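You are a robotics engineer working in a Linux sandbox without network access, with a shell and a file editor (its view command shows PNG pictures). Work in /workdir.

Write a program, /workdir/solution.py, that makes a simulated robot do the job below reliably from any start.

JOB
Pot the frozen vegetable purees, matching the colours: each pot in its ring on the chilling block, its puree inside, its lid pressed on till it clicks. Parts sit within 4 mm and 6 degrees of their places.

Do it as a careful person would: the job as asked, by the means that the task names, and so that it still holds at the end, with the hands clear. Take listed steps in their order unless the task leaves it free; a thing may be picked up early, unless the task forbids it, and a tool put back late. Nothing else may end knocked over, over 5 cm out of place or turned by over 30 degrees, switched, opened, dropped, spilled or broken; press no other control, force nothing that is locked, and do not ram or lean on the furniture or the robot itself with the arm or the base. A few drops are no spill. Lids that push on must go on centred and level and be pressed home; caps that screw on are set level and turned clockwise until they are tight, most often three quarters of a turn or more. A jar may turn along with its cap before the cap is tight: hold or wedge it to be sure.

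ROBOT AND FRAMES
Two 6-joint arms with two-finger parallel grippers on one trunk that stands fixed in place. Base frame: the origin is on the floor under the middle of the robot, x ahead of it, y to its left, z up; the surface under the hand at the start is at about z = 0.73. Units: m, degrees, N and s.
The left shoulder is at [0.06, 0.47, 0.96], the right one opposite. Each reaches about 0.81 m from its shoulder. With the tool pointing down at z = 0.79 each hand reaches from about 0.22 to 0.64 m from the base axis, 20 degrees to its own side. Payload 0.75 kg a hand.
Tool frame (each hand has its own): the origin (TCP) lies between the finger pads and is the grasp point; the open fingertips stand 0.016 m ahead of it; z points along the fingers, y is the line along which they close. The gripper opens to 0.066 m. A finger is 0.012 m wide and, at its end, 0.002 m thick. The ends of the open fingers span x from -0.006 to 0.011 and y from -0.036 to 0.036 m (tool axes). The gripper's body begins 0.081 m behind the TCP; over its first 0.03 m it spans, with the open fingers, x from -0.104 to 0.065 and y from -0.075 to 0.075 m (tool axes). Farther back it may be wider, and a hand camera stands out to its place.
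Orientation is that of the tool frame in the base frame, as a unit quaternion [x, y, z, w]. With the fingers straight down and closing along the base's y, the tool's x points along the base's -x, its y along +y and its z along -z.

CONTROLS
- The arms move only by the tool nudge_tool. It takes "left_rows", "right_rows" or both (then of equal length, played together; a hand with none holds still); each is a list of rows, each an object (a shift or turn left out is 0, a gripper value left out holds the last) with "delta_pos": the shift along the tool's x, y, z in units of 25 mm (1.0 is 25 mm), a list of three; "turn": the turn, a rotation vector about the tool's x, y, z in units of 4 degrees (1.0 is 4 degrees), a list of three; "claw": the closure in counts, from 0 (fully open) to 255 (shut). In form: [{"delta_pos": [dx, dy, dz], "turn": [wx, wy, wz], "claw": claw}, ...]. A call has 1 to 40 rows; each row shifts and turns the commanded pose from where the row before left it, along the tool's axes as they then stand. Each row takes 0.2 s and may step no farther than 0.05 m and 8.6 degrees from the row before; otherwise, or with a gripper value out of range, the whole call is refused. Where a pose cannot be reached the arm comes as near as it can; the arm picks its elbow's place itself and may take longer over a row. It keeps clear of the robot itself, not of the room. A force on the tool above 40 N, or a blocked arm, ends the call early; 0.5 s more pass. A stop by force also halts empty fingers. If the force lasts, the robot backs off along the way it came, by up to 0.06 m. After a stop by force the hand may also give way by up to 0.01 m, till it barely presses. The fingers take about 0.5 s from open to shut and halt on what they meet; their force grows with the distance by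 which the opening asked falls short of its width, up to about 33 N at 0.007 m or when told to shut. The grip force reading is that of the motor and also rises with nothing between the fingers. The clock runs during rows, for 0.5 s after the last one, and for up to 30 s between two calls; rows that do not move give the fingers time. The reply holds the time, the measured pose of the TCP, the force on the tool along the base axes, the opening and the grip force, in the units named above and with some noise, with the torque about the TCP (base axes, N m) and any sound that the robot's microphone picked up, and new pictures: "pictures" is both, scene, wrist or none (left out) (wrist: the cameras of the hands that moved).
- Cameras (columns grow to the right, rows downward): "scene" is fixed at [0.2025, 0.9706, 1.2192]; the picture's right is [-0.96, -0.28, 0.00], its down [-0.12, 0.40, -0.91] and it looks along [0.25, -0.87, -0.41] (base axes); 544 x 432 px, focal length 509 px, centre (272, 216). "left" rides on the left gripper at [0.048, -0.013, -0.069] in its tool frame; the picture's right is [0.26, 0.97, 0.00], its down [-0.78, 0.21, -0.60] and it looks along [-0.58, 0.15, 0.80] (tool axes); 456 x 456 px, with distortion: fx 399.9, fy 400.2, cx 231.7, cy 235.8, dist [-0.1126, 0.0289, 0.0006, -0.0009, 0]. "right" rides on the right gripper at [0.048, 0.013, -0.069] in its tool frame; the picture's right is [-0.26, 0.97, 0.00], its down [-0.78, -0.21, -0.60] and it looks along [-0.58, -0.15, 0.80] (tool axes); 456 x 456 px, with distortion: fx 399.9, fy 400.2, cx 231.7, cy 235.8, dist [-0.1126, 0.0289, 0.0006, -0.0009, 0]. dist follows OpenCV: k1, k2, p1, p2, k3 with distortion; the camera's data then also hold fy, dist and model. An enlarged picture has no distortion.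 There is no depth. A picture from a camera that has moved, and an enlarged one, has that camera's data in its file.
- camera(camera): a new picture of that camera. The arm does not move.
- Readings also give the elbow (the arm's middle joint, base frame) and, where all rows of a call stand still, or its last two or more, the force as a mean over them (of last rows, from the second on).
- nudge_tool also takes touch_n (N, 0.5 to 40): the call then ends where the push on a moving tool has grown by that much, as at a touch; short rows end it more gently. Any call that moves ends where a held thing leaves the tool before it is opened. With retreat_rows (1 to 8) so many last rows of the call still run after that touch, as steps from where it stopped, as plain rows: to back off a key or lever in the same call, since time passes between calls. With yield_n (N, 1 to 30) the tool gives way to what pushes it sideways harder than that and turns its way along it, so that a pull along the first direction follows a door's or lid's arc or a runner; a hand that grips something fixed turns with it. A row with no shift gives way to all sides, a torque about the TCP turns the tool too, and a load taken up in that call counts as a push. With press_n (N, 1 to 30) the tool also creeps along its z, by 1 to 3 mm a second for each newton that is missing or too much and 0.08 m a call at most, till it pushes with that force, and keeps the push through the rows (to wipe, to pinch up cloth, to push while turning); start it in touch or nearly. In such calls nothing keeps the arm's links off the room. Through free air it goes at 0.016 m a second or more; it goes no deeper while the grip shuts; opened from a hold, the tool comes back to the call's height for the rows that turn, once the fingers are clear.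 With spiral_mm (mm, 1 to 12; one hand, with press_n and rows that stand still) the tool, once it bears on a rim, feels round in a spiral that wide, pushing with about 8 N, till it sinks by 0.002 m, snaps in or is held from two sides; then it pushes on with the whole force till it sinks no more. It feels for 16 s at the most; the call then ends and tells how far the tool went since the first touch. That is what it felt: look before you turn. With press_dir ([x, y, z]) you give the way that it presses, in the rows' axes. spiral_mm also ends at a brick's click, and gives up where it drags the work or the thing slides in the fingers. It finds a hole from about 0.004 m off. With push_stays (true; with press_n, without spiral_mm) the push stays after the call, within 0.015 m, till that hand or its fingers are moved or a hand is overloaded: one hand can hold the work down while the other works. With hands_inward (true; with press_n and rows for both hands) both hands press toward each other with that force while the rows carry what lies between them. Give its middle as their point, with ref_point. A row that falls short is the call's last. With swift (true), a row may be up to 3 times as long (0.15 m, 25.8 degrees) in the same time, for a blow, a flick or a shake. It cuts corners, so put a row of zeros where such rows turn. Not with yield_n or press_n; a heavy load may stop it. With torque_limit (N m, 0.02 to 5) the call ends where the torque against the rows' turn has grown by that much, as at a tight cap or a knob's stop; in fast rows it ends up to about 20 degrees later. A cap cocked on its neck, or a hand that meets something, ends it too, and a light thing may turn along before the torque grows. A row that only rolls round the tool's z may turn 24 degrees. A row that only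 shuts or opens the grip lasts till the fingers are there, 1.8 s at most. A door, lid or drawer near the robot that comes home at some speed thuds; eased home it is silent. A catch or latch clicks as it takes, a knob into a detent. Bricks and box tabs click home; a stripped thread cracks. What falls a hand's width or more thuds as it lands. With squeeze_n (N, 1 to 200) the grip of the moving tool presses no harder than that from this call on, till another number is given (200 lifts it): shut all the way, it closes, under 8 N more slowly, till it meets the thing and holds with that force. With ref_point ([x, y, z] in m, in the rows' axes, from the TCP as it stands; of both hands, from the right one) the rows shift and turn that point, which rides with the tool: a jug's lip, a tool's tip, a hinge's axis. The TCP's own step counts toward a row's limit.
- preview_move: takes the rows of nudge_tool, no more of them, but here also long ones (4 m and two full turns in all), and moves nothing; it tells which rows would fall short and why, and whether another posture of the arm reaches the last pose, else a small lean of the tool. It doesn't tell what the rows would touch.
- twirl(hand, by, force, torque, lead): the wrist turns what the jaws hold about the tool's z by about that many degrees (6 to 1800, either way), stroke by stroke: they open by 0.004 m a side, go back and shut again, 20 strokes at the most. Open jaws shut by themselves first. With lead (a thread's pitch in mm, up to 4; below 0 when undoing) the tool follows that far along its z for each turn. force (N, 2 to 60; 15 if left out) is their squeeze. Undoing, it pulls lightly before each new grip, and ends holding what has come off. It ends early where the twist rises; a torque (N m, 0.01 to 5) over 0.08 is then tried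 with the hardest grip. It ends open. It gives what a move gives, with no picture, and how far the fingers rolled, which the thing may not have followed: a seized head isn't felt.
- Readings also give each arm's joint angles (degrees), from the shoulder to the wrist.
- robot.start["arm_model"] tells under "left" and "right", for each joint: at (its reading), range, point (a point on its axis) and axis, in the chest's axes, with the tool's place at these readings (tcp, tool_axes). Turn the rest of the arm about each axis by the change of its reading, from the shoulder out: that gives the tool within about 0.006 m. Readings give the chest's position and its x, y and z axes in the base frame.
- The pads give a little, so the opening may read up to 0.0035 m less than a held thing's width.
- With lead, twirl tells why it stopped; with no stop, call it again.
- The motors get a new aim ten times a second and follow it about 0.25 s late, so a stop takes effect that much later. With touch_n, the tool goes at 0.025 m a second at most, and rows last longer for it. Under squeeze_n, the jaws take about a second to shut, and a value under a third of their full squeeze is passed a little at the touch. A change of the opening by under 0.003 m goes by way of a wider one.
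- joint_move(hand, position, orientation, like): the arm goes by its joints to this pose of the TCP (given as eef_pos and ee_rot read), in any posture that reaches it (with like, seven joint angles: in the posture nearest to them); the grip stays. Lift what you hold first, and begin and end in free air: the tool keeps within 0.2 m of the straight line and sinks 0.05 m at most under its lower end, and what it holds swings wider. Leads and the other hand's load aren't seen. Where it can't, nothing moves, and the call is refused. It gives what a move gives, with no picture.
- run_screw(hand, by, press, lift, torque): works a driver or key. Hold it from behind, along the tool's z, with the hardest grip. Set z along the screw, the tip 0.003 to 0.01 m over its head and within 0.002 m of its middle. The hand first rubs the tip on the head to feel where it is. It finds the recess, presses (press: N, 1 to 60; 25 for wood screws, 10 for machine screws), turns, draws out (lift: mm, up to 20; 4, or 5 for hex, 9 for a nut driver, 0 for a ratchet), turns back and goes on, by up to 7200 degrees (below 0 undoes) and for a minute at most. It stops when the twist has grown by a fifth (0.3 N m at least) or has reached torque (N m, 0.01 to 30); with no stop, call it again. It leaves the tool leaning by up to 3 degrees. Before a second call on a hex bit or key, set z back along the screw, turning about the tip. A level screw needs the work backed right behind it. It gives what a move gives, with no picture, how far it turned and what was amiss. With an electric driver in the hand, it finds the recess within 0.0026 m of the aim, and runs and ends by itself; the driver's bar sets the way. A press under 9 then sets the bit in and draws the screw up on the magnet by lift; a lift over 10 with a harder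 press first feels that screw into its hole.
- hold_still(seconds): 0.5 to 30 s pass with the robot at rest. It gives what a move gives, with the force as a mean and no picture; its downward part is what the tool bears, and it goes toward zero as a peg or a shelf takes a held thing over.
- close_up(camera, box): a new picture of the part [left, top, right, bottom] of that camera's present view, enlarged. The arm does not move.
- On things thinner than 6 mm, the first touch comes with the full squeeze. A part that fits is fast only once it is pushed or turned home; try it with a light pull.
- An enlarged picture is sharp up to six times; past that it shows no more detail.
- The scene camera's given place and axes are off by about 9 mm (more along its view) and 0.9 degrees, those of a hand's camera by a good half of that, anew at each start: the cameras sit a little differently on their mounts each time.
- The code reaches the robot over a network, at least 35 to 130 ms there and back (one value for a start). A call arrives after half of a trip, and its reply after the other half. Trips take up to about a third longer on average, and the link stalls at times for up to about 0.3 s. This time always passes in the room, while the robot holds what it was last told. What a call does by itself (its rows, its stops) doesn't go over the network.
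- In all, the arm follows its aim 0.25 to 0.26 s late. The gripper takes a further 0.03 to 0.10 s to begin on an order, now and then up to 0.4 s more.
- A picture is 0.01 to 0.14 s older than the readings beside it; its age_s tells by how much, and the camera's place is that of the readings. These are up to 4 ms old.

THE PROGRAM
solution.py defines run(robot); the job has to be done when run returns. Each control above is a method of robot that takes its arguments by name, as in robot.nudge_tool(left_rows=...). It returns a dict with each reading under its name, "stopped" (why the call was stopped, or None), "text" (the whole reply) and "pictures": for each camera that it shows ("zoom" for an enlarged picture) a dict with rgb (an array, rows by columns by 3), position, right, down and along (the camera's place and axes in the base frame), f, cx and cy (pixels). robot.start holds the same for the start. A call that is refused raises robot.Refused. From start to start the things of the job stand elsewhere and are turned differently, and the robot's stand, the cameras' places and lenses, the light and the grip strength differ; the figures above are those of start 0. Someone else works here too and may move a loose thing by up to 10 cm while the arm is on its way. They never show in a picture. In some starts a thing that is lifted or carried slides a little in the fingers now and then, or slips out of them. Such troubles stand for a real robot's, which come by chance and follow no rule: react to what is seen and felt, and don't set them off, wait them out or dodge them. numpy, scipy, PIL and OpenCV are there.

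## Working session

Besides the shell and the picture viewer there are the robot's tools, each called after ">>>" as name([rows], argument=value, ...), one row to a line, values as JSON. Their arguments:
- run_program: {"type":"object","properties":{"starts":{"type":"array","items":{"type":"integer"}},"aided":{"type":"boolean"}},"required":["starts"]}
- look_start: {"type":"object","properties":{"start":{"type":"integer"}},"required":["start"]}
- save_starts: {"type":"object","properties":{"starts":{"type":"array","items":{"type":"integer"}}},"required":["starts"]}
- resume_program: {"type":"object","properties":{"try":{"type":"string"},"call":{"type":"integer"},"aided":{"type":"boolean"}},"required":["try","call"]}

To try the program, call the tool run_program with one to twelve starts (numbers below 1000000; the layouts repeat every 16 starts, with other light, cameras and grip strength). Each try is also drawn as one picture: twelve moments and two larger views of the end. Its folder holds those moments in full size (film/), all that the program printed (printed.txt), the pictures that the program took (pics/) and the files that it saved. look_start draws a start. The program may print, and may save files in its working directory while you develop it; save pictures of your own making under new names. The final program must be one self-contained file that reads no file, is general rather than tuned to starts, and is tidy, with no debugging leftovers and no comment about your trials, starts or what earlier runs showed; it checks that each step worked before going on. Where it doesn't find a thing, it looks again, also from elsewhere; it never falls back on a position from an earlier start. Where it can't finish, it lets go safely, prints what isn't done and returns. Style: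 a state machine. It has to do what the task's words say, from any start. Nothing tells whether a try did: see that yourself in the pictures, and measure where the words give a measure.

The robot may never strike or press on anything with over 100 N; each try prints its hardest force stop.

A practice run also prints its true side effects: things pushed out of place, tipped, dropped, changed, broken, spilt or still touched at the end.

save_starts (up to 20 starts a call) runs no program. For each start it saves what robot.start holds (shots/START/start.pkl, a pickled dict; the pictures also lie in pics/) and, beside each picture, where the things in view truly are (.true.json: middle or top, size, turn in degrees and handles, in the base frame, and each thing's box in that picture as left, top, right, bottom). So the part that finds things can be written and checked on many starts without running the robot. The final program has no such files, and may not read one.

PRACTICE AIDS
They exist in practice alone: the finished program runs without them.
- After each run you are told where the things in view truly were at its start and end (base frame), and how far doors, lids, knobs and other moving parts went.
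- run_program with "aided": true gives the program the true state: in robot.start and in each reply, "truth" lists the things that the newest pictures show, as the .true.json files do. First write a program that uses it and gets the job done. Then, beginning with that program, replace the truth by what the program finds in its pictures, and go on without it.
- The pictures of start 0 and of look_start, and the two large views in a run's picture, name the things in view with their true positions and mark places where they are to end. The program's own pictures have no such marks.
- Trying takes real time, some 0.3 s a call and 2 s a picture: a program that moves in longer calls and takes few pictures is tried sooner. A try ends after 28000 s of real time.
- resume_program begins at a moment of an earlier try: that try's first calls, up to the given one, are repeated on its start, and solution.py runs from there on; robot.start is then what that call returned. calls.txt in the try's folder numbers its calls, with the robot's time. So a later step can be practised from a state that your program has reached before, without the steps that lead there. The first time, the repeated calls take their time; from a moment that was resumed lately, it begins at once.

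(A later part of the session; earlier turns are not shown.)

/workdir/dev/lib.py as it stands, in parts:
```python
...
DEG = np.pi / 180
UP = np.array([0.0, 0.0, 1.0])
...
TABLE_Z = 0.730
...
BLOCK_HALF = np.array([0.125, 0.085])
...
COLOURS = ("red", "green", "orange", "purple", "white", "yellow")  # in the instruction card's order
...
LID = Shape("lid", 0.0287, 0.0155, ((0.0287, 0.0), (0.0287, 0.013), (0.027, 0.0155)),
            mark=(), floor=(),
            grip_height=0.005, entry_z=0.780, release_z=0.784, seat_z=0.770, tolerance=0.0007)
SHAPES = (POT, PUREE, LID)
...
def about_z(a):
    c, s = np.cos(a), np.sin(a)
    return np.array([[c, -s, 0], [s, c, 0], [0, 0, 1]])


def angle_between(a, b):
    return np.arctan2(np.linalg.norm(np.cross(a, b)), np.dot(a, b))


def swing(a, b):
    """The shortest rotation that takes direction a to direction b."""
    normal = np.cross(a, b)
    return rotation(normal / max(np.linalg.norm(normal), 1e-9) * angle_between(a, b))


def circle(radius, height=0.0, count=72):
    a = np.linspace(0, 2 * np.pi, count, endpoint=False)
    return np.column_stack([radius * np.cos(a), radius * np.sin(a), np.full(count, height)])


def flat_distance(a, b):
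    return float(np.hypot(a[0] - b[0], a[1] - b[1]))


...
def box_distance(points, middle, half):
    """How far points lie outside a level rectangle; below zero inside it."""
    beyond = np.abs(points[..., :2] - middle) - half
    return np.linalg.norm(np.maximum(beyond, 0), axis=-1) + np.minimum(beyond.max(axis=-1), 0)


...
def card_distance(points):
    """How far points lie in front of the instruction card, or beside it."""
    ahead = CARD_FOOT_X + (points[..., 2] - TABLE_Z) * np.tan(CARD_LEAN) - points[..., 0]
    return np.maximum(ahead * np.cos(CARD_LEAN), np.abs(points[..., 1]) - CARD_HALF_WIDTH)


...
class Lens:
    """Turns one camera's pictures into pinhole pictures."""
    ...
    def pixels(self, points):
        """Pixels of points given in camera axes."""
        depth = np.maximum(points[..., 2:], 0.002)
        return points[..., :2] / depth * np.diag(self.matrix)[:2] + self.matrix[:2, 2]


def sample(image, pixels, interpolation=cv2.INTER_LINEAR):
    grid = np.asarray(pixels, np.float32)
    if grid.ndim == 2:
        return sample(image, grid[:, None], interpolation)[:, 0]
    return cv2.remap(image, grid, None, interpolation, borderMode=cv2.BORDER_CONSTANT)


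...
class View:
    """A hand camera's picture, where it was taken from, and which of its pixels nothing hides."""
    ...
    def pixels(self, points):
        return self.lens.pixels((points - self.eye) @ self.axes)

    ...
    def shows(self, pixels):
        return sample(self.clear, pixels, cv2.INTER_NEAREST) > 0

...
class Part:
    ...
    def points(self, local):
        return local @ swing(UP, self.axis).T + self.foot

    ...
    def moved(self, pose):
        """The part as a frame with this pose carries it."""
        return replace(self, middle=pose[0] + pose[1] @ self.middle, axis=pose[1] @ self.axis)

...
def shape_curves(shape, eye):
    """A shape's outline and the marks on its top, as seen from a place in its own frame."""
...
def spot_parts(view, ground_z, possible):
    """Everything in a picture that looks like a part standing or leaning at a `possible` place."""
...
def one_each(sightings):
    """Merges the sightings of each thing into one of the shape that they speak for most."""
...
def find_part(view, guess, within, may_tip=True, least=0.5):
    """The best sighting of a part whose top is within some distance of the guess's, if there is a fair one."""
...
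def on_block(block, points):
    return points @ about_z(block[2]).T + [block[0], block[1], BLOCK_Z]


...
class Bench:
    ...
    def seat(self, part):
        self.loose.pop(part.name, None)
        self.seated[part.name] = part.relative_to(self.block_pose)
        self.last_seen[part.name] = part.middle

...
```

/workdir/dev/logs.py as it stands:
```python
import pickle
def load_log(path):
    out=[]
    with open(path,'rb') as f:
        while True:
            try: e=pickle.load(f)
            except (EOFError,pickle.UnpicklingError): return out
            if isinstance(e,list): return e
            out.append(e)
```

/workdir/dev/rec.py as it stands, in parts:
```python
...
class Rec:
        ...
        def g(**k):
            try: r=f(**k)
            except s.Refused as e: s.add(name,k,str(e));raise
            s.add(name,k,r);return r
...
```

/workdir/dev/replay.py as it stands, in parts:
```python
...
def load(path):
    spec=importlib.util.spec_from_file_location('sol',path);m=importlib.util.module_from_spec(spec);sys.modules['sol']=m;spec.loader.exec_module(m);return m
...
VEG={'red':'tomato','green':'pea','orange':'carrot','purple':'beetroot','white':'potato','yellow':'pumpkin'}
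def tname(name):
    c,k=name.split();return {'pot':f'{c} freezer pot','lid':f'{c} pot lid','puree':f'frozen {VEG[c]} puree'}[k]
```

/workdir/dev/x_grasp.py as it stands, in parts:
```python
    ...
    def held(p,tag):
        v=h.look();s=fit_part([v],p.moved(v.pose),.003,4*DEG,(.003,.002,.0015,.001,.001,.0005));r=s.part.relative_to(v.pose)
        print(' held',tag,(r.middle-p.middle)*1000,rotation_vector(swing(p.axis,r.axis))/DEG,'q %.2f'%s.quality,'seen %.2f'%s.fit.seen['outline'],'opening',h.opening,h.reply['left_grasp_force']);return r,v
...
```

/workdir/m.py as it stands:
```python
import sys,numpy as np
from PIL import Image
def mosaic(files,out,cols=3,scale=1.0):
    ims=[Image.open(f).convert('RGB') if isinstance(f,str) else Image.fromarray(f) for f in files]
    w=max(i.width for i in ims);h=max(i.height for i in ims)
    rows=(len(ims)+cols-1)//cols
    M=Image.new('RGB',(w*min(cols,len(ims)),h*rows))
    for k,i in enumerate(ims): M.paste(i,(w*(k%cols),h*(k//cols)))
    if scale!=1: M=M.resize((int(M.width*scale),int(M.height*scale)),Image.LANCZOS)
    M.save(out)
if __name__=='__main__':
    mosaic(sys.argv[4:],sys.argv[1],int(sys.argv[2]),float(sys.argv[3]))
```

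```bash
cd /workdir/dev; cat > bench.py <<'E'
import sys,pickle,numpy as np
sys.path.insert(0,'/workdir/dev');sys.path.insert(0,'/workdir')
from lib import *
from replay import VEG,tname
np.set_printoptions(precision=1,suppress=True,linewidth=200)
NAME={tname(f'{c} {k}'):f'{c} {k}' for c in COLOURS for k in('pot','lid','puree')}
LENS={}
def views(run): return pickle.load(open(f'/workdir/views/{run}.pkl','rb'))
def mk(d):
    p=d['pic'];key=(p['f'],p['cx'])
    if key not in LENS: LENS[key]=Lens(p)
    return View(p['rgb'],LENS[key],d['mount'],d['side'],d['reading'],d['pose'],d['opening'])
E
cat > /tmp/a.py <<'E'
from bench import *
for run in('014_start0','014_start4','014_start7','014_start8'):
    M=views(run);A={};first={}
    for i,d in M.items():
        for t in d['truth']: A[NAME.get(t['name'],t['name'])]=t
        if 'look_at_seat' in d['why'] and d['name'].endswith('puree') and d['name'] not in first:
            c=d['name'].split()[0];T={NAME.get(t['name'],t['name']):t for t in d['truth']}
            if c+' puree' in T and c+' pot' in T:
                b=A['chilling block'];ring=on_block([*b['centre'][:2],d['block'][2]],d['rings'][c]);first[d['name']]=1
                pu,po=np.array(T[c+' puree']['centre']),np.array(T[c+' pot']['centre'])
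                print(run,i,c,'puree-pot',(pu-po)[:2]*1000,'pot-ring',(po-ring)[:2]*1000,'puree-ring %.1f'%(flat_distance(pu,ring)*1000),T[c+' puree']['tilt'],pu[2])
    b=A['chilling block']
    for c in COLOURS:
        if c+' pot' in A and c+' puree' in A:
            ring=on_block([*b['centre'][:2],d['block'][2]],d['rings'][c]);pu,po=np.array(A[c+' puree']['centre']),np.array(A[c+' pot']['centre'])
            print('   end',c,'puree-pot',(pu-po)[:2]*1000,'pot-ring',(po-ring)[:2]*1000,'puree-ring %.1f'%(flat_distance(pu,ring)*1000))
print(d['truth'][0],d['truth'][1])
E
cp /tmp/a.py t_off.py; python3 t_off.py
```

```text
014_start0 347 red puree-pot [ 0. -1.] pot-ring [  6.6 -27.8] puree-ring 29.6 21 0.849
014_start0 490 green puree-pot [ 2. -2.] pot-ring [ 0.9 -0.2] puree-ring 3.6 0 0.755
014_start0 516 orange puree-pot [ 0. -2.] pot-ring [ 1.2 -0.5] puree-ring 2.8 0 0.755
014_start0 553 purple puree-pot [0. 1.] pot-ring [0.8 0.5] puree-ring 1.7 0 0.755
014_start0 587 white puree-pot [ 0. -1.] pot-ring [ 1.1 -0.8] puree-ring 2.1 0 0.755
014_start0 615 yellow puree-pot [ 1. -2.] pot-ring [ 2.5 -0.1] puree-ring 4.0 0 0.755
   end red puree-pot [1. 0.] pot-ring [ -58.6 -398. ] puree-ring 402.1
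   end green puree-pot [1. 0.] pot-ring [-1.1 -2.3] puree-ring 2.3
   end orange puree-pot [ 1. -1.] pot-ring [ 1.4 -0.6] puree-ring 2.9
   end purple puree-pot [-1.  1.] pot-ring [-0.4 -0.4] puree-ring 1.5
   end white puree-pot [ 1. -1.] pot-ring [ 1.1 -0.7] puree-ring 2.7
   end yellow puree-pot [ 1. -2.] pot-ring [ 1.6 -1. ] puree-ring 4.0
014_start4 267 red puree-pot [ 0. -1.] pot-ring [ 1.2 -0.6] puree-ring 2.0 0 0.755
014_start4 293 green puree-pot [-1.  0.] pot-ring [-15.8 -32.3] puree-ring 36.5 4 0.827
014_start4 457 orange puree-pot [-1.  1.] pot-ring [-1.   0.9] puree-ring 2.7 0 0.755
014_start4 481 purple puree-pot [ 0. -3.] pot-ring [1.9 1.2] puree-ring 2.6 0 0.755
014_start4 504 white puree-pot [-1. -1.] pot-ring [ 1.8 -1.6] puree-ring 2.8 0 0.755
014_start4 532 yellow puree-pot [-1.  1.] pot-ring [ 1.7 -0.5] puree-ring 0.8 0 0.755
   end red puree-pot [ 0. -1.] pot-ring [-0.6 -0.5] puree-ring 1.6
   end green puree-pot [-3. -1.] pot-ring [-191.8 -126.3] puree-ring 232.7
   end orange puree-pot [-1.  0.] pot-ring [-1.   1.9] puree-ring 2.8
   end purple puree-pot [-1. -1.] pot-ring [0.  1.1] puree-ring 1.0
   end white puree-pot [-1. -1.] pot-ring [ 0.8 -1.7] puree-ring 2.7
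   end yellow puree-pot [0. 1.] pot-ring [-0.4 -2.5] puree-ring 1.5
014_start7 324 red puree-pot [1. 2.] pot-ring [-0.4 -0. ] puree-ring 2.1 0 0.755
014_start7 348 green puree-pot [-1.  1.] pot-ring [-1.   0.9] puree-ring 2.7 0 0.755
014_start7 391 orange puree-pot [-3. -1.] pot-ring [-0.5  0.7] puree-ring 3.5 0 0.755
014_start7 413 purple puree-pot [ 0. -2.] pot-ring [-0.5  0.3] puree-ring 1.8 0 0.755
014_start7 441 white puree-pot [ 0. -1.] pot-ring [-1.   0.2] puree-ring 1.3 0 0.755
014_start7 467 yellow puree-pot [-1.  1.] pot-ring [0.4 0. ] puree-ring 1.2 0 0.755
   end red puree-pot [0. 1.] pot-ring [-0.6  0.3] puree-ring 1.4
   end green puree-pot [-2.  1.] pot-ring [-1.   0.3] puree-ring 3.2
   end orange puree-pot [ 2. -1.] pot-ring [ 4.6 -1.8] puree-ring 7.2
   end purple puree-pot [ 0. -2.] pot-ring [-0.6 -1.2] puree-ring 3.3
   end white puree-pot [ 0. -2.] pot-ring [-2.  -1.3] puree-ring 3.8
   end yellow puree-pot [-3.  0.] pot-ring [-1.4  1.7] puree-ring 4.7
014_start8 299 red puree-pot [-1.  1.] pot-ring [-0.4  1.4] puree-ring 2.8 0 0.755
014_start8 324 green puree-pot [2. 0.] pot-ring [0.6 0.7] puree-ring 2.7 0 0.755
014_start8 347 orange puree-pot [1. 0.] pot-ring [-1.6  2. ] puree-ring 2.0 0 0.755
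014_start8 370 purple puree-pot [-1.  2.] pot-ring [0.8 1. ] puree-ring 3.0 0 0.755
014_start8 397 white puree-pot [-2.  0.] pot-ring [-0.6  0.2] puree-ring 2.6 0 0.755
014_start8 427 yellow puree-pot [0. 2.] pot-ring [-1.7  0.5] puree-ring 3.0 0 0.755
   end red puree-pot [-1.  1.] pot-ring [-0.2  1.6] puree-ring 2.8
   end green puree-pot [2. 1.] pot-ring [ 0.5 -1.2] puree-ring 2.6
   end orange puree-pot [0. 0.] pot-ring [-1.7  1. ] puree-ring 2.0
   end purple puree-pot [-1.  2.] pot-ring [0.7 1. ] puree-ring 3.0
   end white puree-pot [-2.  0.] pot-ring [-0.5  0.2] puree-ring 2.6
   end yellow puree-pot [0. 2.] pot-ring [-0.8  0.4] puree-ring 2.6
{'name': 'chilling block', 'centre': [0.448, -0.003, 0.74], 'size': [0.25, 0.17, 0.02], 'yaw': 99.0, 'tilt': 0, 'foot_top_z': [0.73, 0.75]} {'name': 'orange freezer pot', 'centre': [0.418, -0.09, 0.758], 'size': [0.051, 0.051, 0.044], 'yaw': 180.0, 'tilt': 0, 'foot_top_z': [0.736, 0.78]}
```

View /workdir/runs/014_start8/film.png

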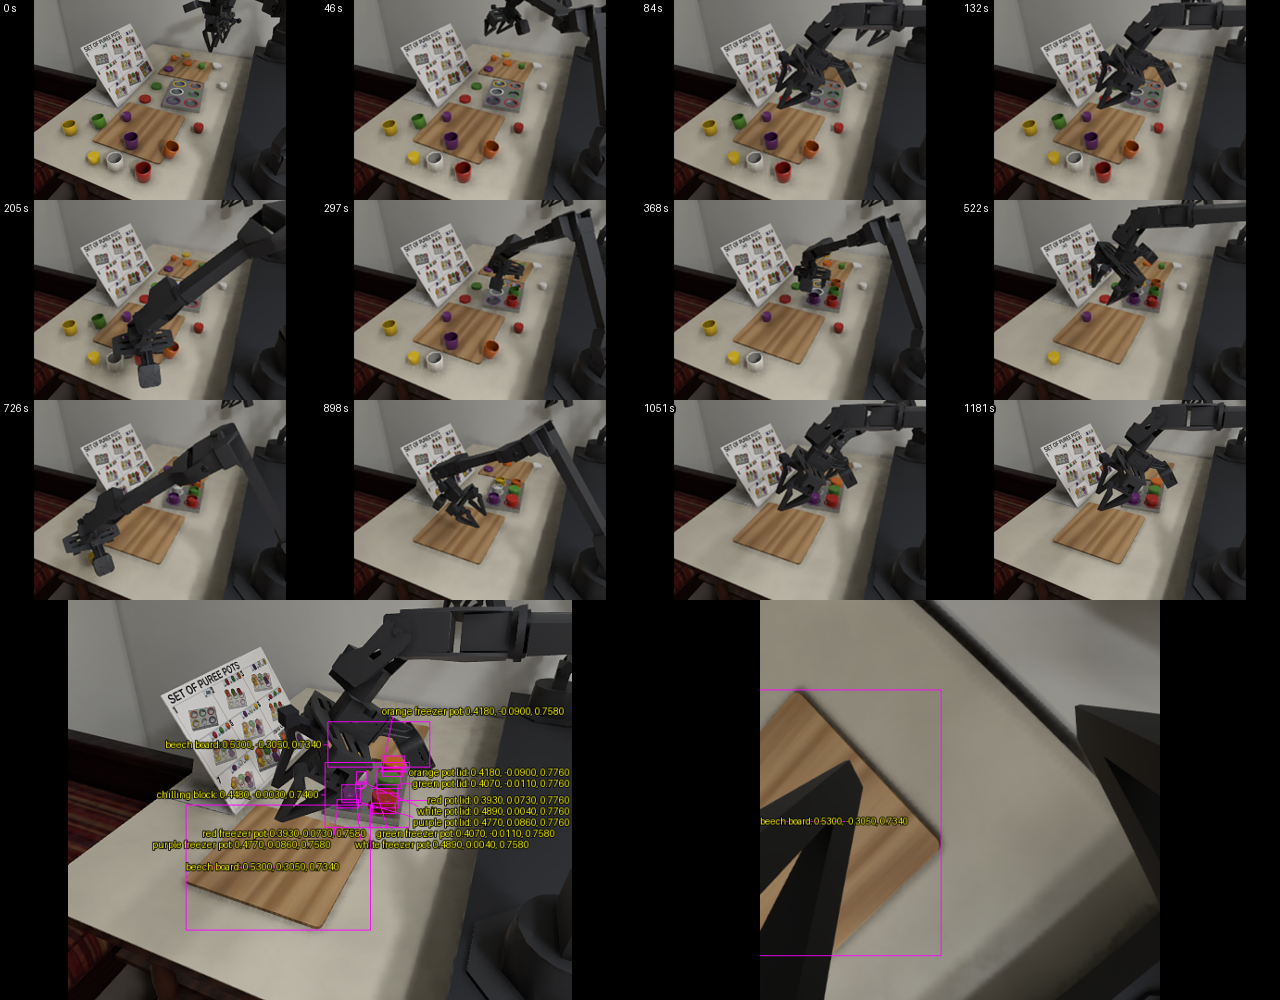

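```bash
cd /workdir/dev; cat > mkset.py <<'E'
from bench import *
from collections import Counter
out=[]
for run in('014_start0','014_start4','014_start7','014_start8'):
    M=views(run);A={};keys=list(M)
    for n,i in enumerate(keys):
        d=M[i]
        for t in d['truth']: A[NAME.get(t['name'],t['name'])]=t
        now={NAME.get(t['name'],t['name']) for t in d['truth']}
        d['all']=dict(A);d['now']=now;d['run']=run;d['i']=i
    first={}
    for i in keys:
        for k,t in M[i]['all'].items(): first.setdefault(k,t)
    for i in keys:
        for k,t in first.items(): M[i]['all'].setdefault(k,t)
    print(run,Counter(d['why'] for d in M.values()),len(first))
    for d in M.values():
        d['pic']={k:v for k,v in d['pic'].items()};out.append(d)
pickle.dump([d for d in out if d['why'].startswith(('observe/approach','observe/search')) or d['name']=='survey'][::1],open('../views/far.pkl','wb'))
pickle.dump([d for d in out if 'check_hold' in d['why']],open('../views/held.pkl','wb'))
pickle.dump([d for d in out if d['why'].startswith('grasp')],open('../views/hover.pkl','wb'))
pickle.dump([d for d in out if 'look_at_seat' in d['why']],open('../views/seat.pkl','wb'))
E
python3 mkset.py; ls -la ../views
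```

```text
014_start0 Counter({'check_hold/aim': 95, 'observe/search': 54, 'observe/look_at_seat': 48, 'observe/approach': 43, 'grasp/run': 43, 'check_hold/grasp': 40, 'run/<module>': 20}) 16
014_start4 Counter({'observe/search': 53, 'check_hold/aim': 46, 'observe/look_at_seat': 27, 'observe/approach': 25, 'grasp/run': 24, 'check_hold/grasp': 23, 'run/<module>': 20}) 16
014_start7 Counter({'check_hold/aim': 84, 'run/<module>': 74, 'observe/look_at_seat': 49, 'observe/approach': 47, 'grasp/run': 47, 'check_hold/grasp': 39}) 17
014_start8 Counter({'run/<module>': 46, 'check_hold/aim': 38, 'observe/search': 26, 'observe/approach': 22, 'observe/look_at_seat': 21, 'grasp/run': 19, 'check_hold/grasp': 18}) 16
total 1337072
drwxr-xr-x  2 agent agent      4096 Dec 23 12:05 .
drwxr-xr-x 12 agent agent      4096 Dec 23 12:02 ..
-rw-r--r--  1 agent agent 215159341 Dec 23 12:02 014_start0.pkl
-rw-r--r--  1 agent agent 136747585 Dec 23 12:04 014_start4.pkl
-rw-r--r--  1 agent agent 213275435 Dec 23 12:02 014_start7.pkl
-rw-r--r--  1 agent agent 119182825 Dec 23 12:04 014_start8.pkl
-rw-r--r--  1 agent agent 269866481 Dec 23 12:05 far.pkl
-rw-r--r--  1 agent agent 240401741 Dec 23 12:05 held.pkl
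-rw-r--r--  1 agent agent  83473082 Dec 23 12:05 hover.pkl
-rw-r--r--  1 agent agent  91004630 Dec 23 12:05 seat.pkl
```

```bash
cd /workdir/dev; cat > /tmp/a.py <<'E'
from bench import *
from m import mosaic
H=[d for d in pickle.load(open('../views/held.pkl','rb')) if d['name'].endswith('lid') and not (d['name']=='orange lid' and d['run']=='014_start0')]
print(len(H));ims=[]
for d in H[::9][:14]:
    v=mk(d);s=find_part(v,Part(LID,*d['held']).moved(v.pose),.015,may_tip=False,least=.45)
    if s is None: continue
    p=s.part;rs=np.arange(.016,.031,.0001)
    pts=np.array([p.points(circle(r,LID.height,180)) for r in rs])
    im=sample(v.rgb,v.pixels(pts));g=im.mean(2);g=g/np.median(g[:25],axis=0)
    ims.append(cv2.resize(np.clip(128+(g-1)*500,0,255).astype(np.uint8),(360,150)))
    t=d['all'].get(d['name']);print(d['run'],d['i'],d['name'],'lean %.0f'%(angle_between(d['held'][1],-UP)/DEG),'dark r %.4f'%np.median(rs[g[15:70].argmin(0)+15]),t and t['tilt'],'%.1f'%(p.tilt/DEG))
mosaic(ims,'../v/a.png',4,1.0)
E
cp /tmp/a.py t_ring.py; python3 t_ring.py
```

```text
161
014_start0 627 green lid lean 38 dark r 0.0191 11 0.9
014_start0 702 green lid lean 41 dark r 0.0199 19 19.5
014_start0 1171 white lid lean 26 dark r 0.0210 None 0.5
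014_start0 1263 white lid lean 21 dark r 0.0211 None 0.7
014_start4 547 red lid lean 22 dark r 0.0205 0 0.2
014_start4 631 purple lid lean 26 dark r 0.0194 None 0.8
014_start4 724 white lid lean 26 dark r 0.0201 None 0.2
014_start7 509 red lid lean 22 dark r 0.0201 13 0.6
014_start7 608 orange lid lean 42 dark r 0.0190 0 0.4
014_start7 792 purple lid lean 22 dark r 0.0203 None 0.2
014_start7 870 yellow lid lean 38 dark r 0.0208 0 0.5
014_start7 954 yellow lid lean 22 dark r 0.0205 0 0.2
014_start7 1039 yellow lid lean 22 dark r 0.0200 0 0.5
```

View /workdir/v/a.png

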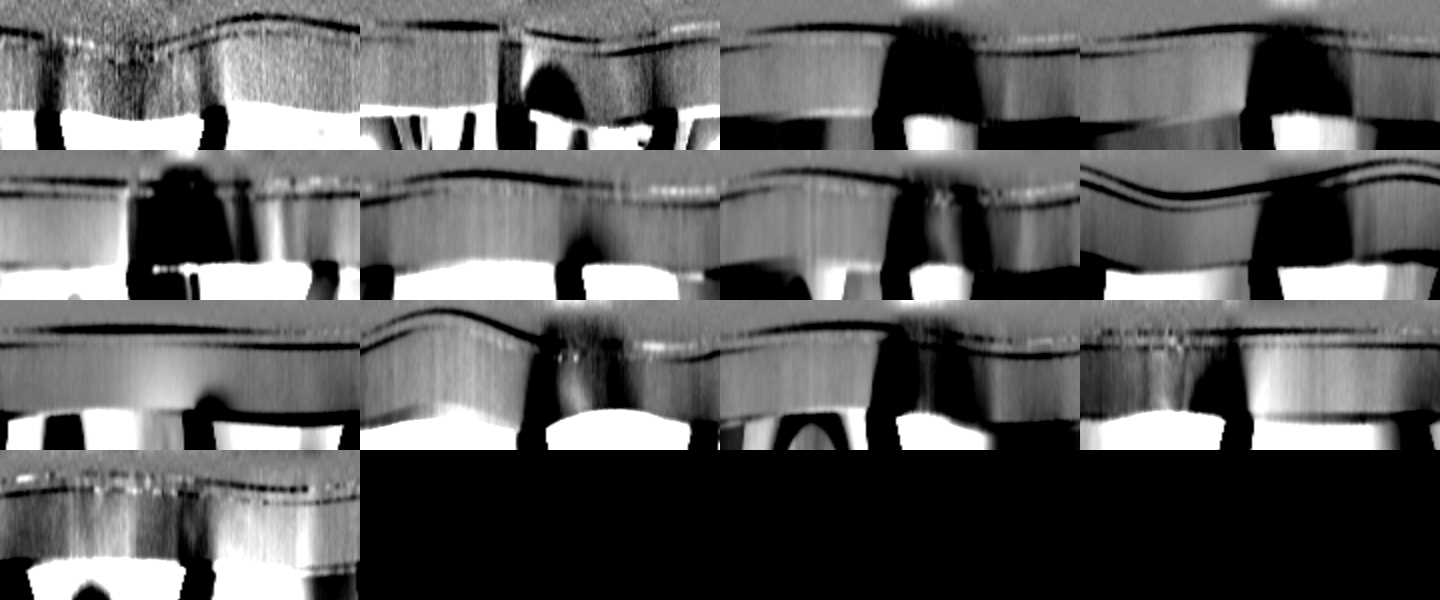

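```bash
cd /workdir/dev; cat > b_far.py <<'E'
"""classification benchmark: b_far.py part nparts"""
from bench import *
import time
def possible(d):
    def f(p):
        x,y,yaw=d['block'];return box_distance((p-[x,y,0])@about_z(yaw),0.,BLOCK_HALF)>0 and card_distance(np.r_[p[:2],TABLE_Z])>-.01
    return f
if __name__=='__main__':
    k,n=int(sys.argv[1]),int(sys.argv[2]);F=pickle.load(open('../views/far.pkl','rb'))
    F=[d for j,d in enumerate(F) if 'approach' in d['why'] or j%4==0][k::n];rows=[];t0=time.time()
    for d in F:
        v=mk(d);ok=possible(d);S=spot_parts(v,.7345,ok);G=one_each(S)
        T={nm:t for nm,t in d['all'].items() if nm in NAME.values() and ok(np.array(t['centre'])) and t['centre'][2]<.77}
        used=set()
        for nm,t in T.items():
            sh={s.name:s for s in SHAPES}[nm.split()[1]];c=np.array(t['centre'])
            vis=v.shows(v.pixels(c+circle(sh.radius,sh.height/2))).mean()
            g=[g for g in G if flat_distance(g.part.middle,c)<.025];used|={id(x) for x in g}
            alls=[(s.part.shape.name,round(s.merit,2),round(s.part.tilt/DEG),{a:round(b,2) for a,b in s.fit.support.items()}) for s in S if flat_distance(s.part.middle,c)<.025]
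            if vis>.5 and nm in d['now'] or g: rows.append(dict(run=d['run'],i=d['i'],why=d['why'],name=nm,work=nm==d['name'],vis=vis,tilt=t['tilt'],alls=alls,got=g and (g[0].part.shape.name,(g[0].part.middle-c)*1000,g[0].part.tilt/DEG,g[0].merit,COLOURS[g[0].costs.argmin()])))
        for g in G:
            if id(g) not in used: rows.append(dict(run=d['run'],i=d['i'],name=None,got=(g.part.shape.name,g.part.middle,g.part.tilt/DEG,g.merit,COLOURS[g.costs.argmin()],g.costs.min())))
    pickle.dump(rows,open(f'/tmp/far{k}.pkl','wb'));print(len(F),'views %.0f s'%(time.time()-t0))
E
cat > r_far.py <<'E'
import pickle,numpy as np,sys
np.set_printoptions(precision=1,suppress=True,linewidth=200)
R=sum((pickle.load(open(f'/tmp/far{k}.pkl','rb')) for k in (0,1)),[]);V=len(sys.argv)>1
for sh in('pot','puree','lid'):
    A=[r for r in R if r['name'] and r['name'].endswith(sh)];full=[r for r in A if r['vis']>.9]
    right=[r for r in A if r['got'] and r['got'][0]==sh];wrong=[r for r in A if r['got'] and r['got'][0]!=sh]
    miss=[r for r in full if not r['got']]
    te=np.array([abs(r['got'][2]-r['tilt']) for r in right if r['vis']>.9]);pe=np.array([np.linalg.norm(r['got'][1][:2]) for r in right if r['vis']>.9])
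    print(sh,'full',len(full),'right',len(right),'wrong',len(wrong),'missed',len(miss),'tilt err>4.5: %d, >8: %d'%((te>4.5).sum(),(te>8).sum()),'pos',np.quantile(pe,[.5,.9,.99]),'colour wrong',sum(r['got'][4]!=r['name'].split()[0] for r in right))
    if V:
        for r in wrong+miss: print('   ',r['run'][-1],r['i'],r['name'],'W' if r['work'] else '','vis %.2f'%r['vis'],'tilt',r['tilt'],r['alls'])
        for r in right:
            if r['vis']>.9 and abs(r['got'][2]-r['tilt'])>4.5: print('   T',r['run'][-1],r['i'],r['name'],'W' if r['work'] else '','tilt',r['tilt'],r['alls'])
X=[r for r in R if not r['name'] and not(r['got'][0]=='lid' and r['got'][4] in('purple','white','yellow') and r['got'][3]>.75)]
print('unexplained',len(X))
if V:
    for r in X: print('   ',r['run'][-1],r['i'],r['got'][0],np.round(r['got'][1]*1000),'%.0f %.2f'%r['got'][2:4],r['got'][4],'%.1f'%r['got'][5])
E
(python3 b_far.py 0 2 & python3 b_far.py 1 2; wait); python3 r_far.py v | cut -c1-220 | head -90
```

```text
107 views 41 s
106 views 43 s
pot full 56 right 63 wrong 11 missed 1 tilt err>4.5: 0, >8: 0 pos [ 4.8  8.7 10.8] colour wrong 0
    0 224 white pot W vis 1.00 tilt 15 [('pot', np.float64(0.54), 14, {'outline': np.float64(0.62), 'mark': np.float64(0.83), 'floor': np.float64(0.46)}), ('lid', np.float64(0.73), 12, {'outline': np.float64(0.84)}), ('p
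    4 35 yellow pot  vis 0.58 tilt 0 [('lid', np.float64(0.53), 0, {'outline': np.float64(0.67)})]
    8 134 green pot W vis 0.47 tilt 0 [('pot', np.float64(0.56), 1, {'outline': np.float64(0.84), 'mark': np.float64(1.0), 'floor': np.float64(0.21)}), ('lid', np.float64(0.6), 2, {'outline': np.float64(0.85)})]
    8 164 orange pot W vis 1.00 tilt 17 [('lid', np.float64(0.72), 16, {'outline': np.float64(0.8)})]
    8 214 white pot W vis 1.00 tilt 0 [('pot', np.float64(0.5), 11, {'outline': np.float64(0.68), 'mark': np.float64(0.79), 'floor': np.float64(0.3)}), ('lid', np.float64(0.56), 0, {'outline': np.float64(0.66)})]
    0 165 purple pot W vis 1.00 tilt 16 [('lid', np.float64(0.65), 15, {'outline': np.float64(0.74)})]
    4 53 red pot W vis 0.39 tilt 0 [('lid', np.float64(0.48), 9, {'outline': np.float64(0.7)})]
    4 177 white pot W vis 1.00 tilt 14 [('pot', np.float64(0.56), 13, {'outline': np.float64(0.65), 'mark': np.float64(0.81), 'floor': np.float64(0.66)}), ('lid', np.float64(0.63), 14, {'outline': np.float64(0.73)})]
    4 462 green pot  vis 0.74 tilt 0 [('pot', np.float64(0.64), 15, {'outline': np.float64(0.72), 'mark': np.float64(0.8), 'floor': np.float64(0.47)}), ('lid', np.float64(0.73), 17, {'outline': np.float64(0.78)}), ('pure
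    8 127 green pot W vis 1.00 tilt 12 [('pot', np.float64(0.59), 11, {'outline': np.float64(0.72), 'mark': np.float64(0.85), 'floor': np.float64(0.32)}), ('lid', np.float64(0.63), 14, {'outline': np.float64(0.7)})]
    8 190 white pot  vis 0.64 tilt 0 [('pot', np.float64(0.58), 1, {'outline': np.float64(0.74), 'mark': np.float64(0.37), 'floor': np.float64(1.0)}), ('lid', np.float64(0.63), 18, {'outline': np.float64(0.78)}), ('puree
    7 84 white pot  vis 1.00 tilt 17 []
puree full 91 right 92 wrong 7 missed 3 tilt err>4.5: 17, >8: 12 pos [ 4.3  7.8 11.9] colour wrong 0
    0 555 red puree  vis 1.00 tilt 0 [('pot', np.float64(0.91), 0, {'outline': np.float64(0.96), 'mark': np.float64(0.95), 'floor': np.float64(0.39)}), ('lid', np.float64(0.82), 15, {'outline': np.float64(0.85)}), ('pure
    4 375 green puree W vis 0.88 tilt 0 [('pot', np.float64(0.64), 1, {'outline': np.float64(0.9), 'mark': np.float64(1.0), 'floor': np.float64(0.35)}), ('puree', np.float64(0.48), 11, {'outline': np.float64(0.73), 'mark
    4 436 green puree  vis 1.00 tilt 0 [('pot', np.float64(0.66), 0, {'outline': np.float64(0.83), 'mark': np.float64(0.84), 'floor': np.float64(0.19)}), ('lid', np.float64(0.65), 5, {'outline': np.float64(0.7)}), ('pure
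    4 656 green puree  vis 1.00 tilt 0 [('pot', np.float64(0.78), 1, {'outline': np.float64(0.88), 'mark': np.float64(1.0), 'floor': np.float64(0.19)}), ('lid', np.float64(0.68), 0, {'outline': np.float64(0.71)}), ('pure
    0 568 red puree  vis 1.00 tilt 0 [('pot', np.float64(0.84), 0, {'outline': np.float64(0.95), 'mark': np.float64(0.85), 'floor': np.float64(0.29)}), ('lid', np.float64(0.76), 15, {'outline': np.float64(0.79)}), ('pure
    4 366 green puree W vis 1.00 tilt 0 [('pot', np.float64(0.87), 0, {'outline': np.float64(0.91), 'mark': np.float64(0.97), 'floor': np.float64(0.38)}), ('lid', np.float64(0.83), 0, {'outline': np.float64(0.89)}), ('pu
    4 462 green puree  vis 1.00 tilt 0 [('pot', np.float64(0.64), 15, {'outline': np.float64(0.72), 'mark': np.float64(0.8), 'floor': np.float64(0.47)}), ('lid', np.float64(0.73), 17, {'outline': np.float64(0.78)}), ('pu
    8 4 yellow puree  vis 1.00 tilt 0 []
    0 12 orange puree  vis 1.00 tilt 0 []
    7 49 purple puree  vis 1.00 tilt 0 []
   T 0 4 yellow puree  tilt 0 [('puree', np.float64(0.86), 14, {'outline': np.float64(1.0), 'mark': np.float64(0.99)})]
   T 0 531 purple puree W tilt 0 [('puree', np.float64(0.7), 5, {'outline': np.float64(0.92), 'mark': np.float64(0.79)})]
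   T 4 201 yellow puree  tilt 0 [('puree', np.float64(0.81), 8, {'outline': np.float64(0.99), 'mark': np.float64(0.9)})]
   T 4 249 purple puree  tilt 0 [('puree', np.float64(0.82), 7, {'outline': np.float64(1.0), 'mark': np.float64(1.0)})]
   T 7 127 purple puree  tilt 0 [('puree', np.float64(0.83), 10, {'outline': np.float64(1.0), 'mark': np.float64(0.88)})]
   T 7 144 orange puree  tilt 0 [('puree', np.float64(0.86), 12, {'outline': np.float64(1.0), 'mark': np.float64(0.99)})]
   T 7 144 green puree  tilt 0 [('puree', np.float64(0.81), 6, {'outline': np.float64(0.99), 'mark': np.float64(0.88)})]
   T 8 22 yellow puree  tilt 0 [('puree', np.float64(0.69), 14, {'outline': np.float64(0.87), 'mark': np.float64(0.88)})]
   T 8 55 green puree  tilt 0 [('puree', np.float64(0.76), 14, {'outline': np.float64(0.92), 'mark': np.float64(0.96)})]
   T 8 73 red puree  tilt 0 [('puree', np.float64(0.79), 17, {'outline': np.float64(0.93), 'mark': np.float64(1.0)})]
   T 0 401 yellow puree  tilt 0 [('puree', np.float64(0.79), 10, {'outline': np.float64(0.98), 'mark': np.float64(0.87)})]
   T 4 81 purple puree  tilt 0 [('puree', np.float64(0.82), 10, {'outline': np.float64(1.0), 'mark': np.float64(1.0)})]
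   T 4 366 orange puree  tilt 0 [('puree', np.float64(0.67), 9, {'outline': np.float64(0.99), 'mark': np.float64(0.79)})]
   T 7 31 orange puree  tilt 0 [('puree', np.float64(0.77), 5, {'outline': np.float64(0.94), 'mark': np.float64(0.86)})]
   T 7 49 red puree  tilt 0 [('puree', np.float64(0.67), 11, {'outline': np.float64(0.89), 'mark': np.float64(0.74)})]
   T 7 84 red puree  tilt 0 [('puree', np.float64(0.75), 15, {'outline': np.float64(0.96), 'mark': np.float64(0.79)})]
   T 7 302 red puree W tilt 0 [('puree', np.float64(0.82), 10, {'outline': np.float64(1.0), 'mark': np.float64(0.85)})]
lid full 51 right 67 wrong 0 missed 0 tilt err>4.5: 17, >8: 17 pos [4.3 7.4 8.8] colour wrong 0
   T 0 68 green lid  tilt 11 [('pot', np.float64(0.59), 16, {'outline': np.float64(0.79), 'mark': np.float64(0.03), 'floor': np.float64(0.79)}), ('lid', np.float64(0.81), 0, {'outline': np.float64(0.86)})]
   T 0 745 orange lid W tilt 10 [('lid', np.float64(0.93), 0, {'outline': np.float64(0.97)})]
   T 0 801 orange lid W tilt 180 [('pot', np.float64(0.58), 12, {'outline': np.float64(0.69), 'mark': np.float64(0.69), 'floor': np.float64(0.43)}), ('lid', np.float64(0.84), 0, {'outline': np.float64(0.89)})]
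   T 0 853 orange lid W tilt 180 [('pot', np.float64(0.56), 2, {'outline': np.float64(0.59), 'mark': np.float64(1.0), 'floor': np.float64(0.26)}), ('lid', np.float64(0.83), 11, {'outline': np.float64(0.85)})]
   T 0 899 orange lid W tilt 180 [('pot', np.float64(0.62), 2, {'outline': np.float64(0.61), 'mark': np.float64(0.94), 'floor': np.float64(0.51)}), ('lid', np.float64(0.78), 0, {'outline': np.float64(0.82)})]
   T 0 949 orange lid W tilt 180 [('pot', np.float64(0.66), 2, {'outline': np.float64(0.68), 'mark': np.float64(0.97), 'floor': np.float64(0.42)}), ('lid', np.float64(0.84), 0, {'outline': np.float64(0.88)})]
   T 0 997 orange lid W tilt 180 [('pot', np.float64(0.53), 1, {'outline': np.float64(0.6), 'mark': np.float64(0.54), 'floor': np.float64(0.63)}), ('lid', np.float64(0.95), 11, {'outline': np.float64(0.99)})]
   T 0 1039 orange lid W tilt 180 [('pot', np.float64(0.75), 14, {'outline': np.float64(0.78), 'mark': np.float64(0.64), 'floor': np.float64(0.72)}), ('lid', np.float64(0.79), 0, {'outline': np.float64(0.82)})]
   T 0 1094 orange lid W tilt 180 [('pot', np.float64(0.75), 13, {'outline': np.float64(0.81), 'mark': np.float64(0.64), 'floor': np.float64(0.63)}), ('lid', np.float64(0.78), 0, {'outline': np.float64(0.81)})]
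   T 7 109 orange lid  tilt 0 [('lid', np.float64(0.52), 15, {'outline': np.float64(0.54)})]
   T 0 29 orange lid  tilt 10 [('pot', np.float64(0.67), 2, {'outline': np.float64(1.0), 'mark': np.float64(0.14), 'floor': np.float64(0.42)}), ('lid', np.float64(0.96), 0, {'outline': np.float64(1.0)})]
   T 0 384 orange lid  tilt 10 [('lid', np.float64(0.51), 0, {'outline': np.float64(0.79)})]
   T 0 620 green lid W tilt 11 [('lid', np.float64(0.76), 0, {'outline': np.float64(0.86)})]
   T 0 787 orange lid W tilt 180 [('pot', np.float64(0.57), 14, {'outline': np.float64(0.71), 'mark': np.float64(0.62), 'floor': np.float64(0.43)}), ('lid', np.float64(0.86), 0, {'outline': np.float64(0.92)})]
   T 7 66 red lid  tilt 0 [('pot', np.float64(0.54), 12, {'outline': np.float64(0.64), 'mark': np.float64(0.25), 'floor': np.float64(0.69)}), ('lid', np.float64(0.98), 14, {'outline': np.float64(1.0)})]
   T 7 620 orange lid W tilt 0 [('pot', np.float64(0.67), 18, {'outline': np.float64(0.93), 'mark': np.float64(0.22), 'floor': np.float64(0.47)}), ('lid', np.float64(0.94), 8, {'outline': np.float64(0.96)}), ('puree', np
   T 8 47 orange lid  tilt 0 [('lid', np.float64(0.97), 13, {'outline': np.float64(1.0)})]
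unexplained 9
    4 322 lid [ 658. -373.  748.] 0 0.74 yellow 0.0
    0 1132 lid [ 417. -320.  748.] 5 0.54 white 0.0
    0 1275 lid [329.  63. 731.] 9 0.68 white 0.0
    7 163 lid [353. -16. 750.] 19 0.54 purple 0.1
    7 350 lid [ 518. -229.  750.] 0 0.71 white 0.0
    7 499 lid [ 519. -227.  753.] 9 0.52 white 0.0
    8 82 lid [ 607. -494.  737.] 10 0.75 yellow 0.1
    8 304 lid [ 374. -399.  744.] 20 0.63 white 0.0
    8 543 lid [ 605. -495.  734.] 13 0.72 yellow 0.0
```

```bash
cd /workdir/dev; cat > show.py <<'E'
"""show.py set run:i:name ... -> v/a.png with the fits of every shape near that thing"""
from bench import *
from b_far import possible
from m import mosaic
def draw(v,part,fit=None,c=None,S=3,H=75):
    c=v.pixels(part.middle) if c is None else c;x,y=int(c[0])-H,int(c[1])-H
    im=cv2.warpAffine(np.clip(v.rgb*1.15,0,255).astype(np.uint8),np.array([[S,0,-x*S],[0,S,-y*S]],float),(2*H*S,2*H*S),flags=cv2.INTER_CUBIC)
    if part is not None:
        R=swing(UP,part.axis)
        for nm,(p,_) in shape_curves(part.shape,R.T@(v.eye-part.foot)).items():
            for u in (v.pixels(part.points(p))-[x,y])*S: cv2.circle(im,(int(u[0]),int(u[1])),1,{'outline':(0,255,255),'mark':(255,0,255)}.get(nm,(0,255,0)),-1)
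    return im
def label(im,s):
    cv2.putText(im,s,(4,16),0,.5,(0,0,0),3);cv2.putText(im,s,(4,16),0,.5,(255,255,255),1);return im
if __name__=='__main__':
    F={(d['run'][-1],d['i']):d for d in pickle.load(open(f'../views/{sys.argv[1]}.pkl','rb'))};ims=[]
    for a in sys.argv[2:]:
        r,i,nm=a.split(':');d=F[r,int(i)];v=mk(d);t=d['all'][nm.replace('_',' ')];c=np.array(t['centre'])
        S=[s for s in spot_parts(v,.7345,lambda p:flat_distance(p,c)<.03)]
        for s in sorted(S,key=lambda s:-s.merit)[:2]: ims.append(label(draw(v,s.part,c=v.pixels(c)),'%s t%d: %s m%.2f t%.0f'%(a,t['tilt'],s.part.shape.name,s.merit,s.part.tilt/DEG)))
    mosaic(ims,'../v/a.png',4,.85)
E
python3 show.py far 8:164:orange_pot 0:165:purple_pot 8:214:white_pot 8:127:green_pot 0:745:orange_lid 0:620:green_lid 7:620:orange_lid 7:302:red_puree
```

```text
(no output)
```

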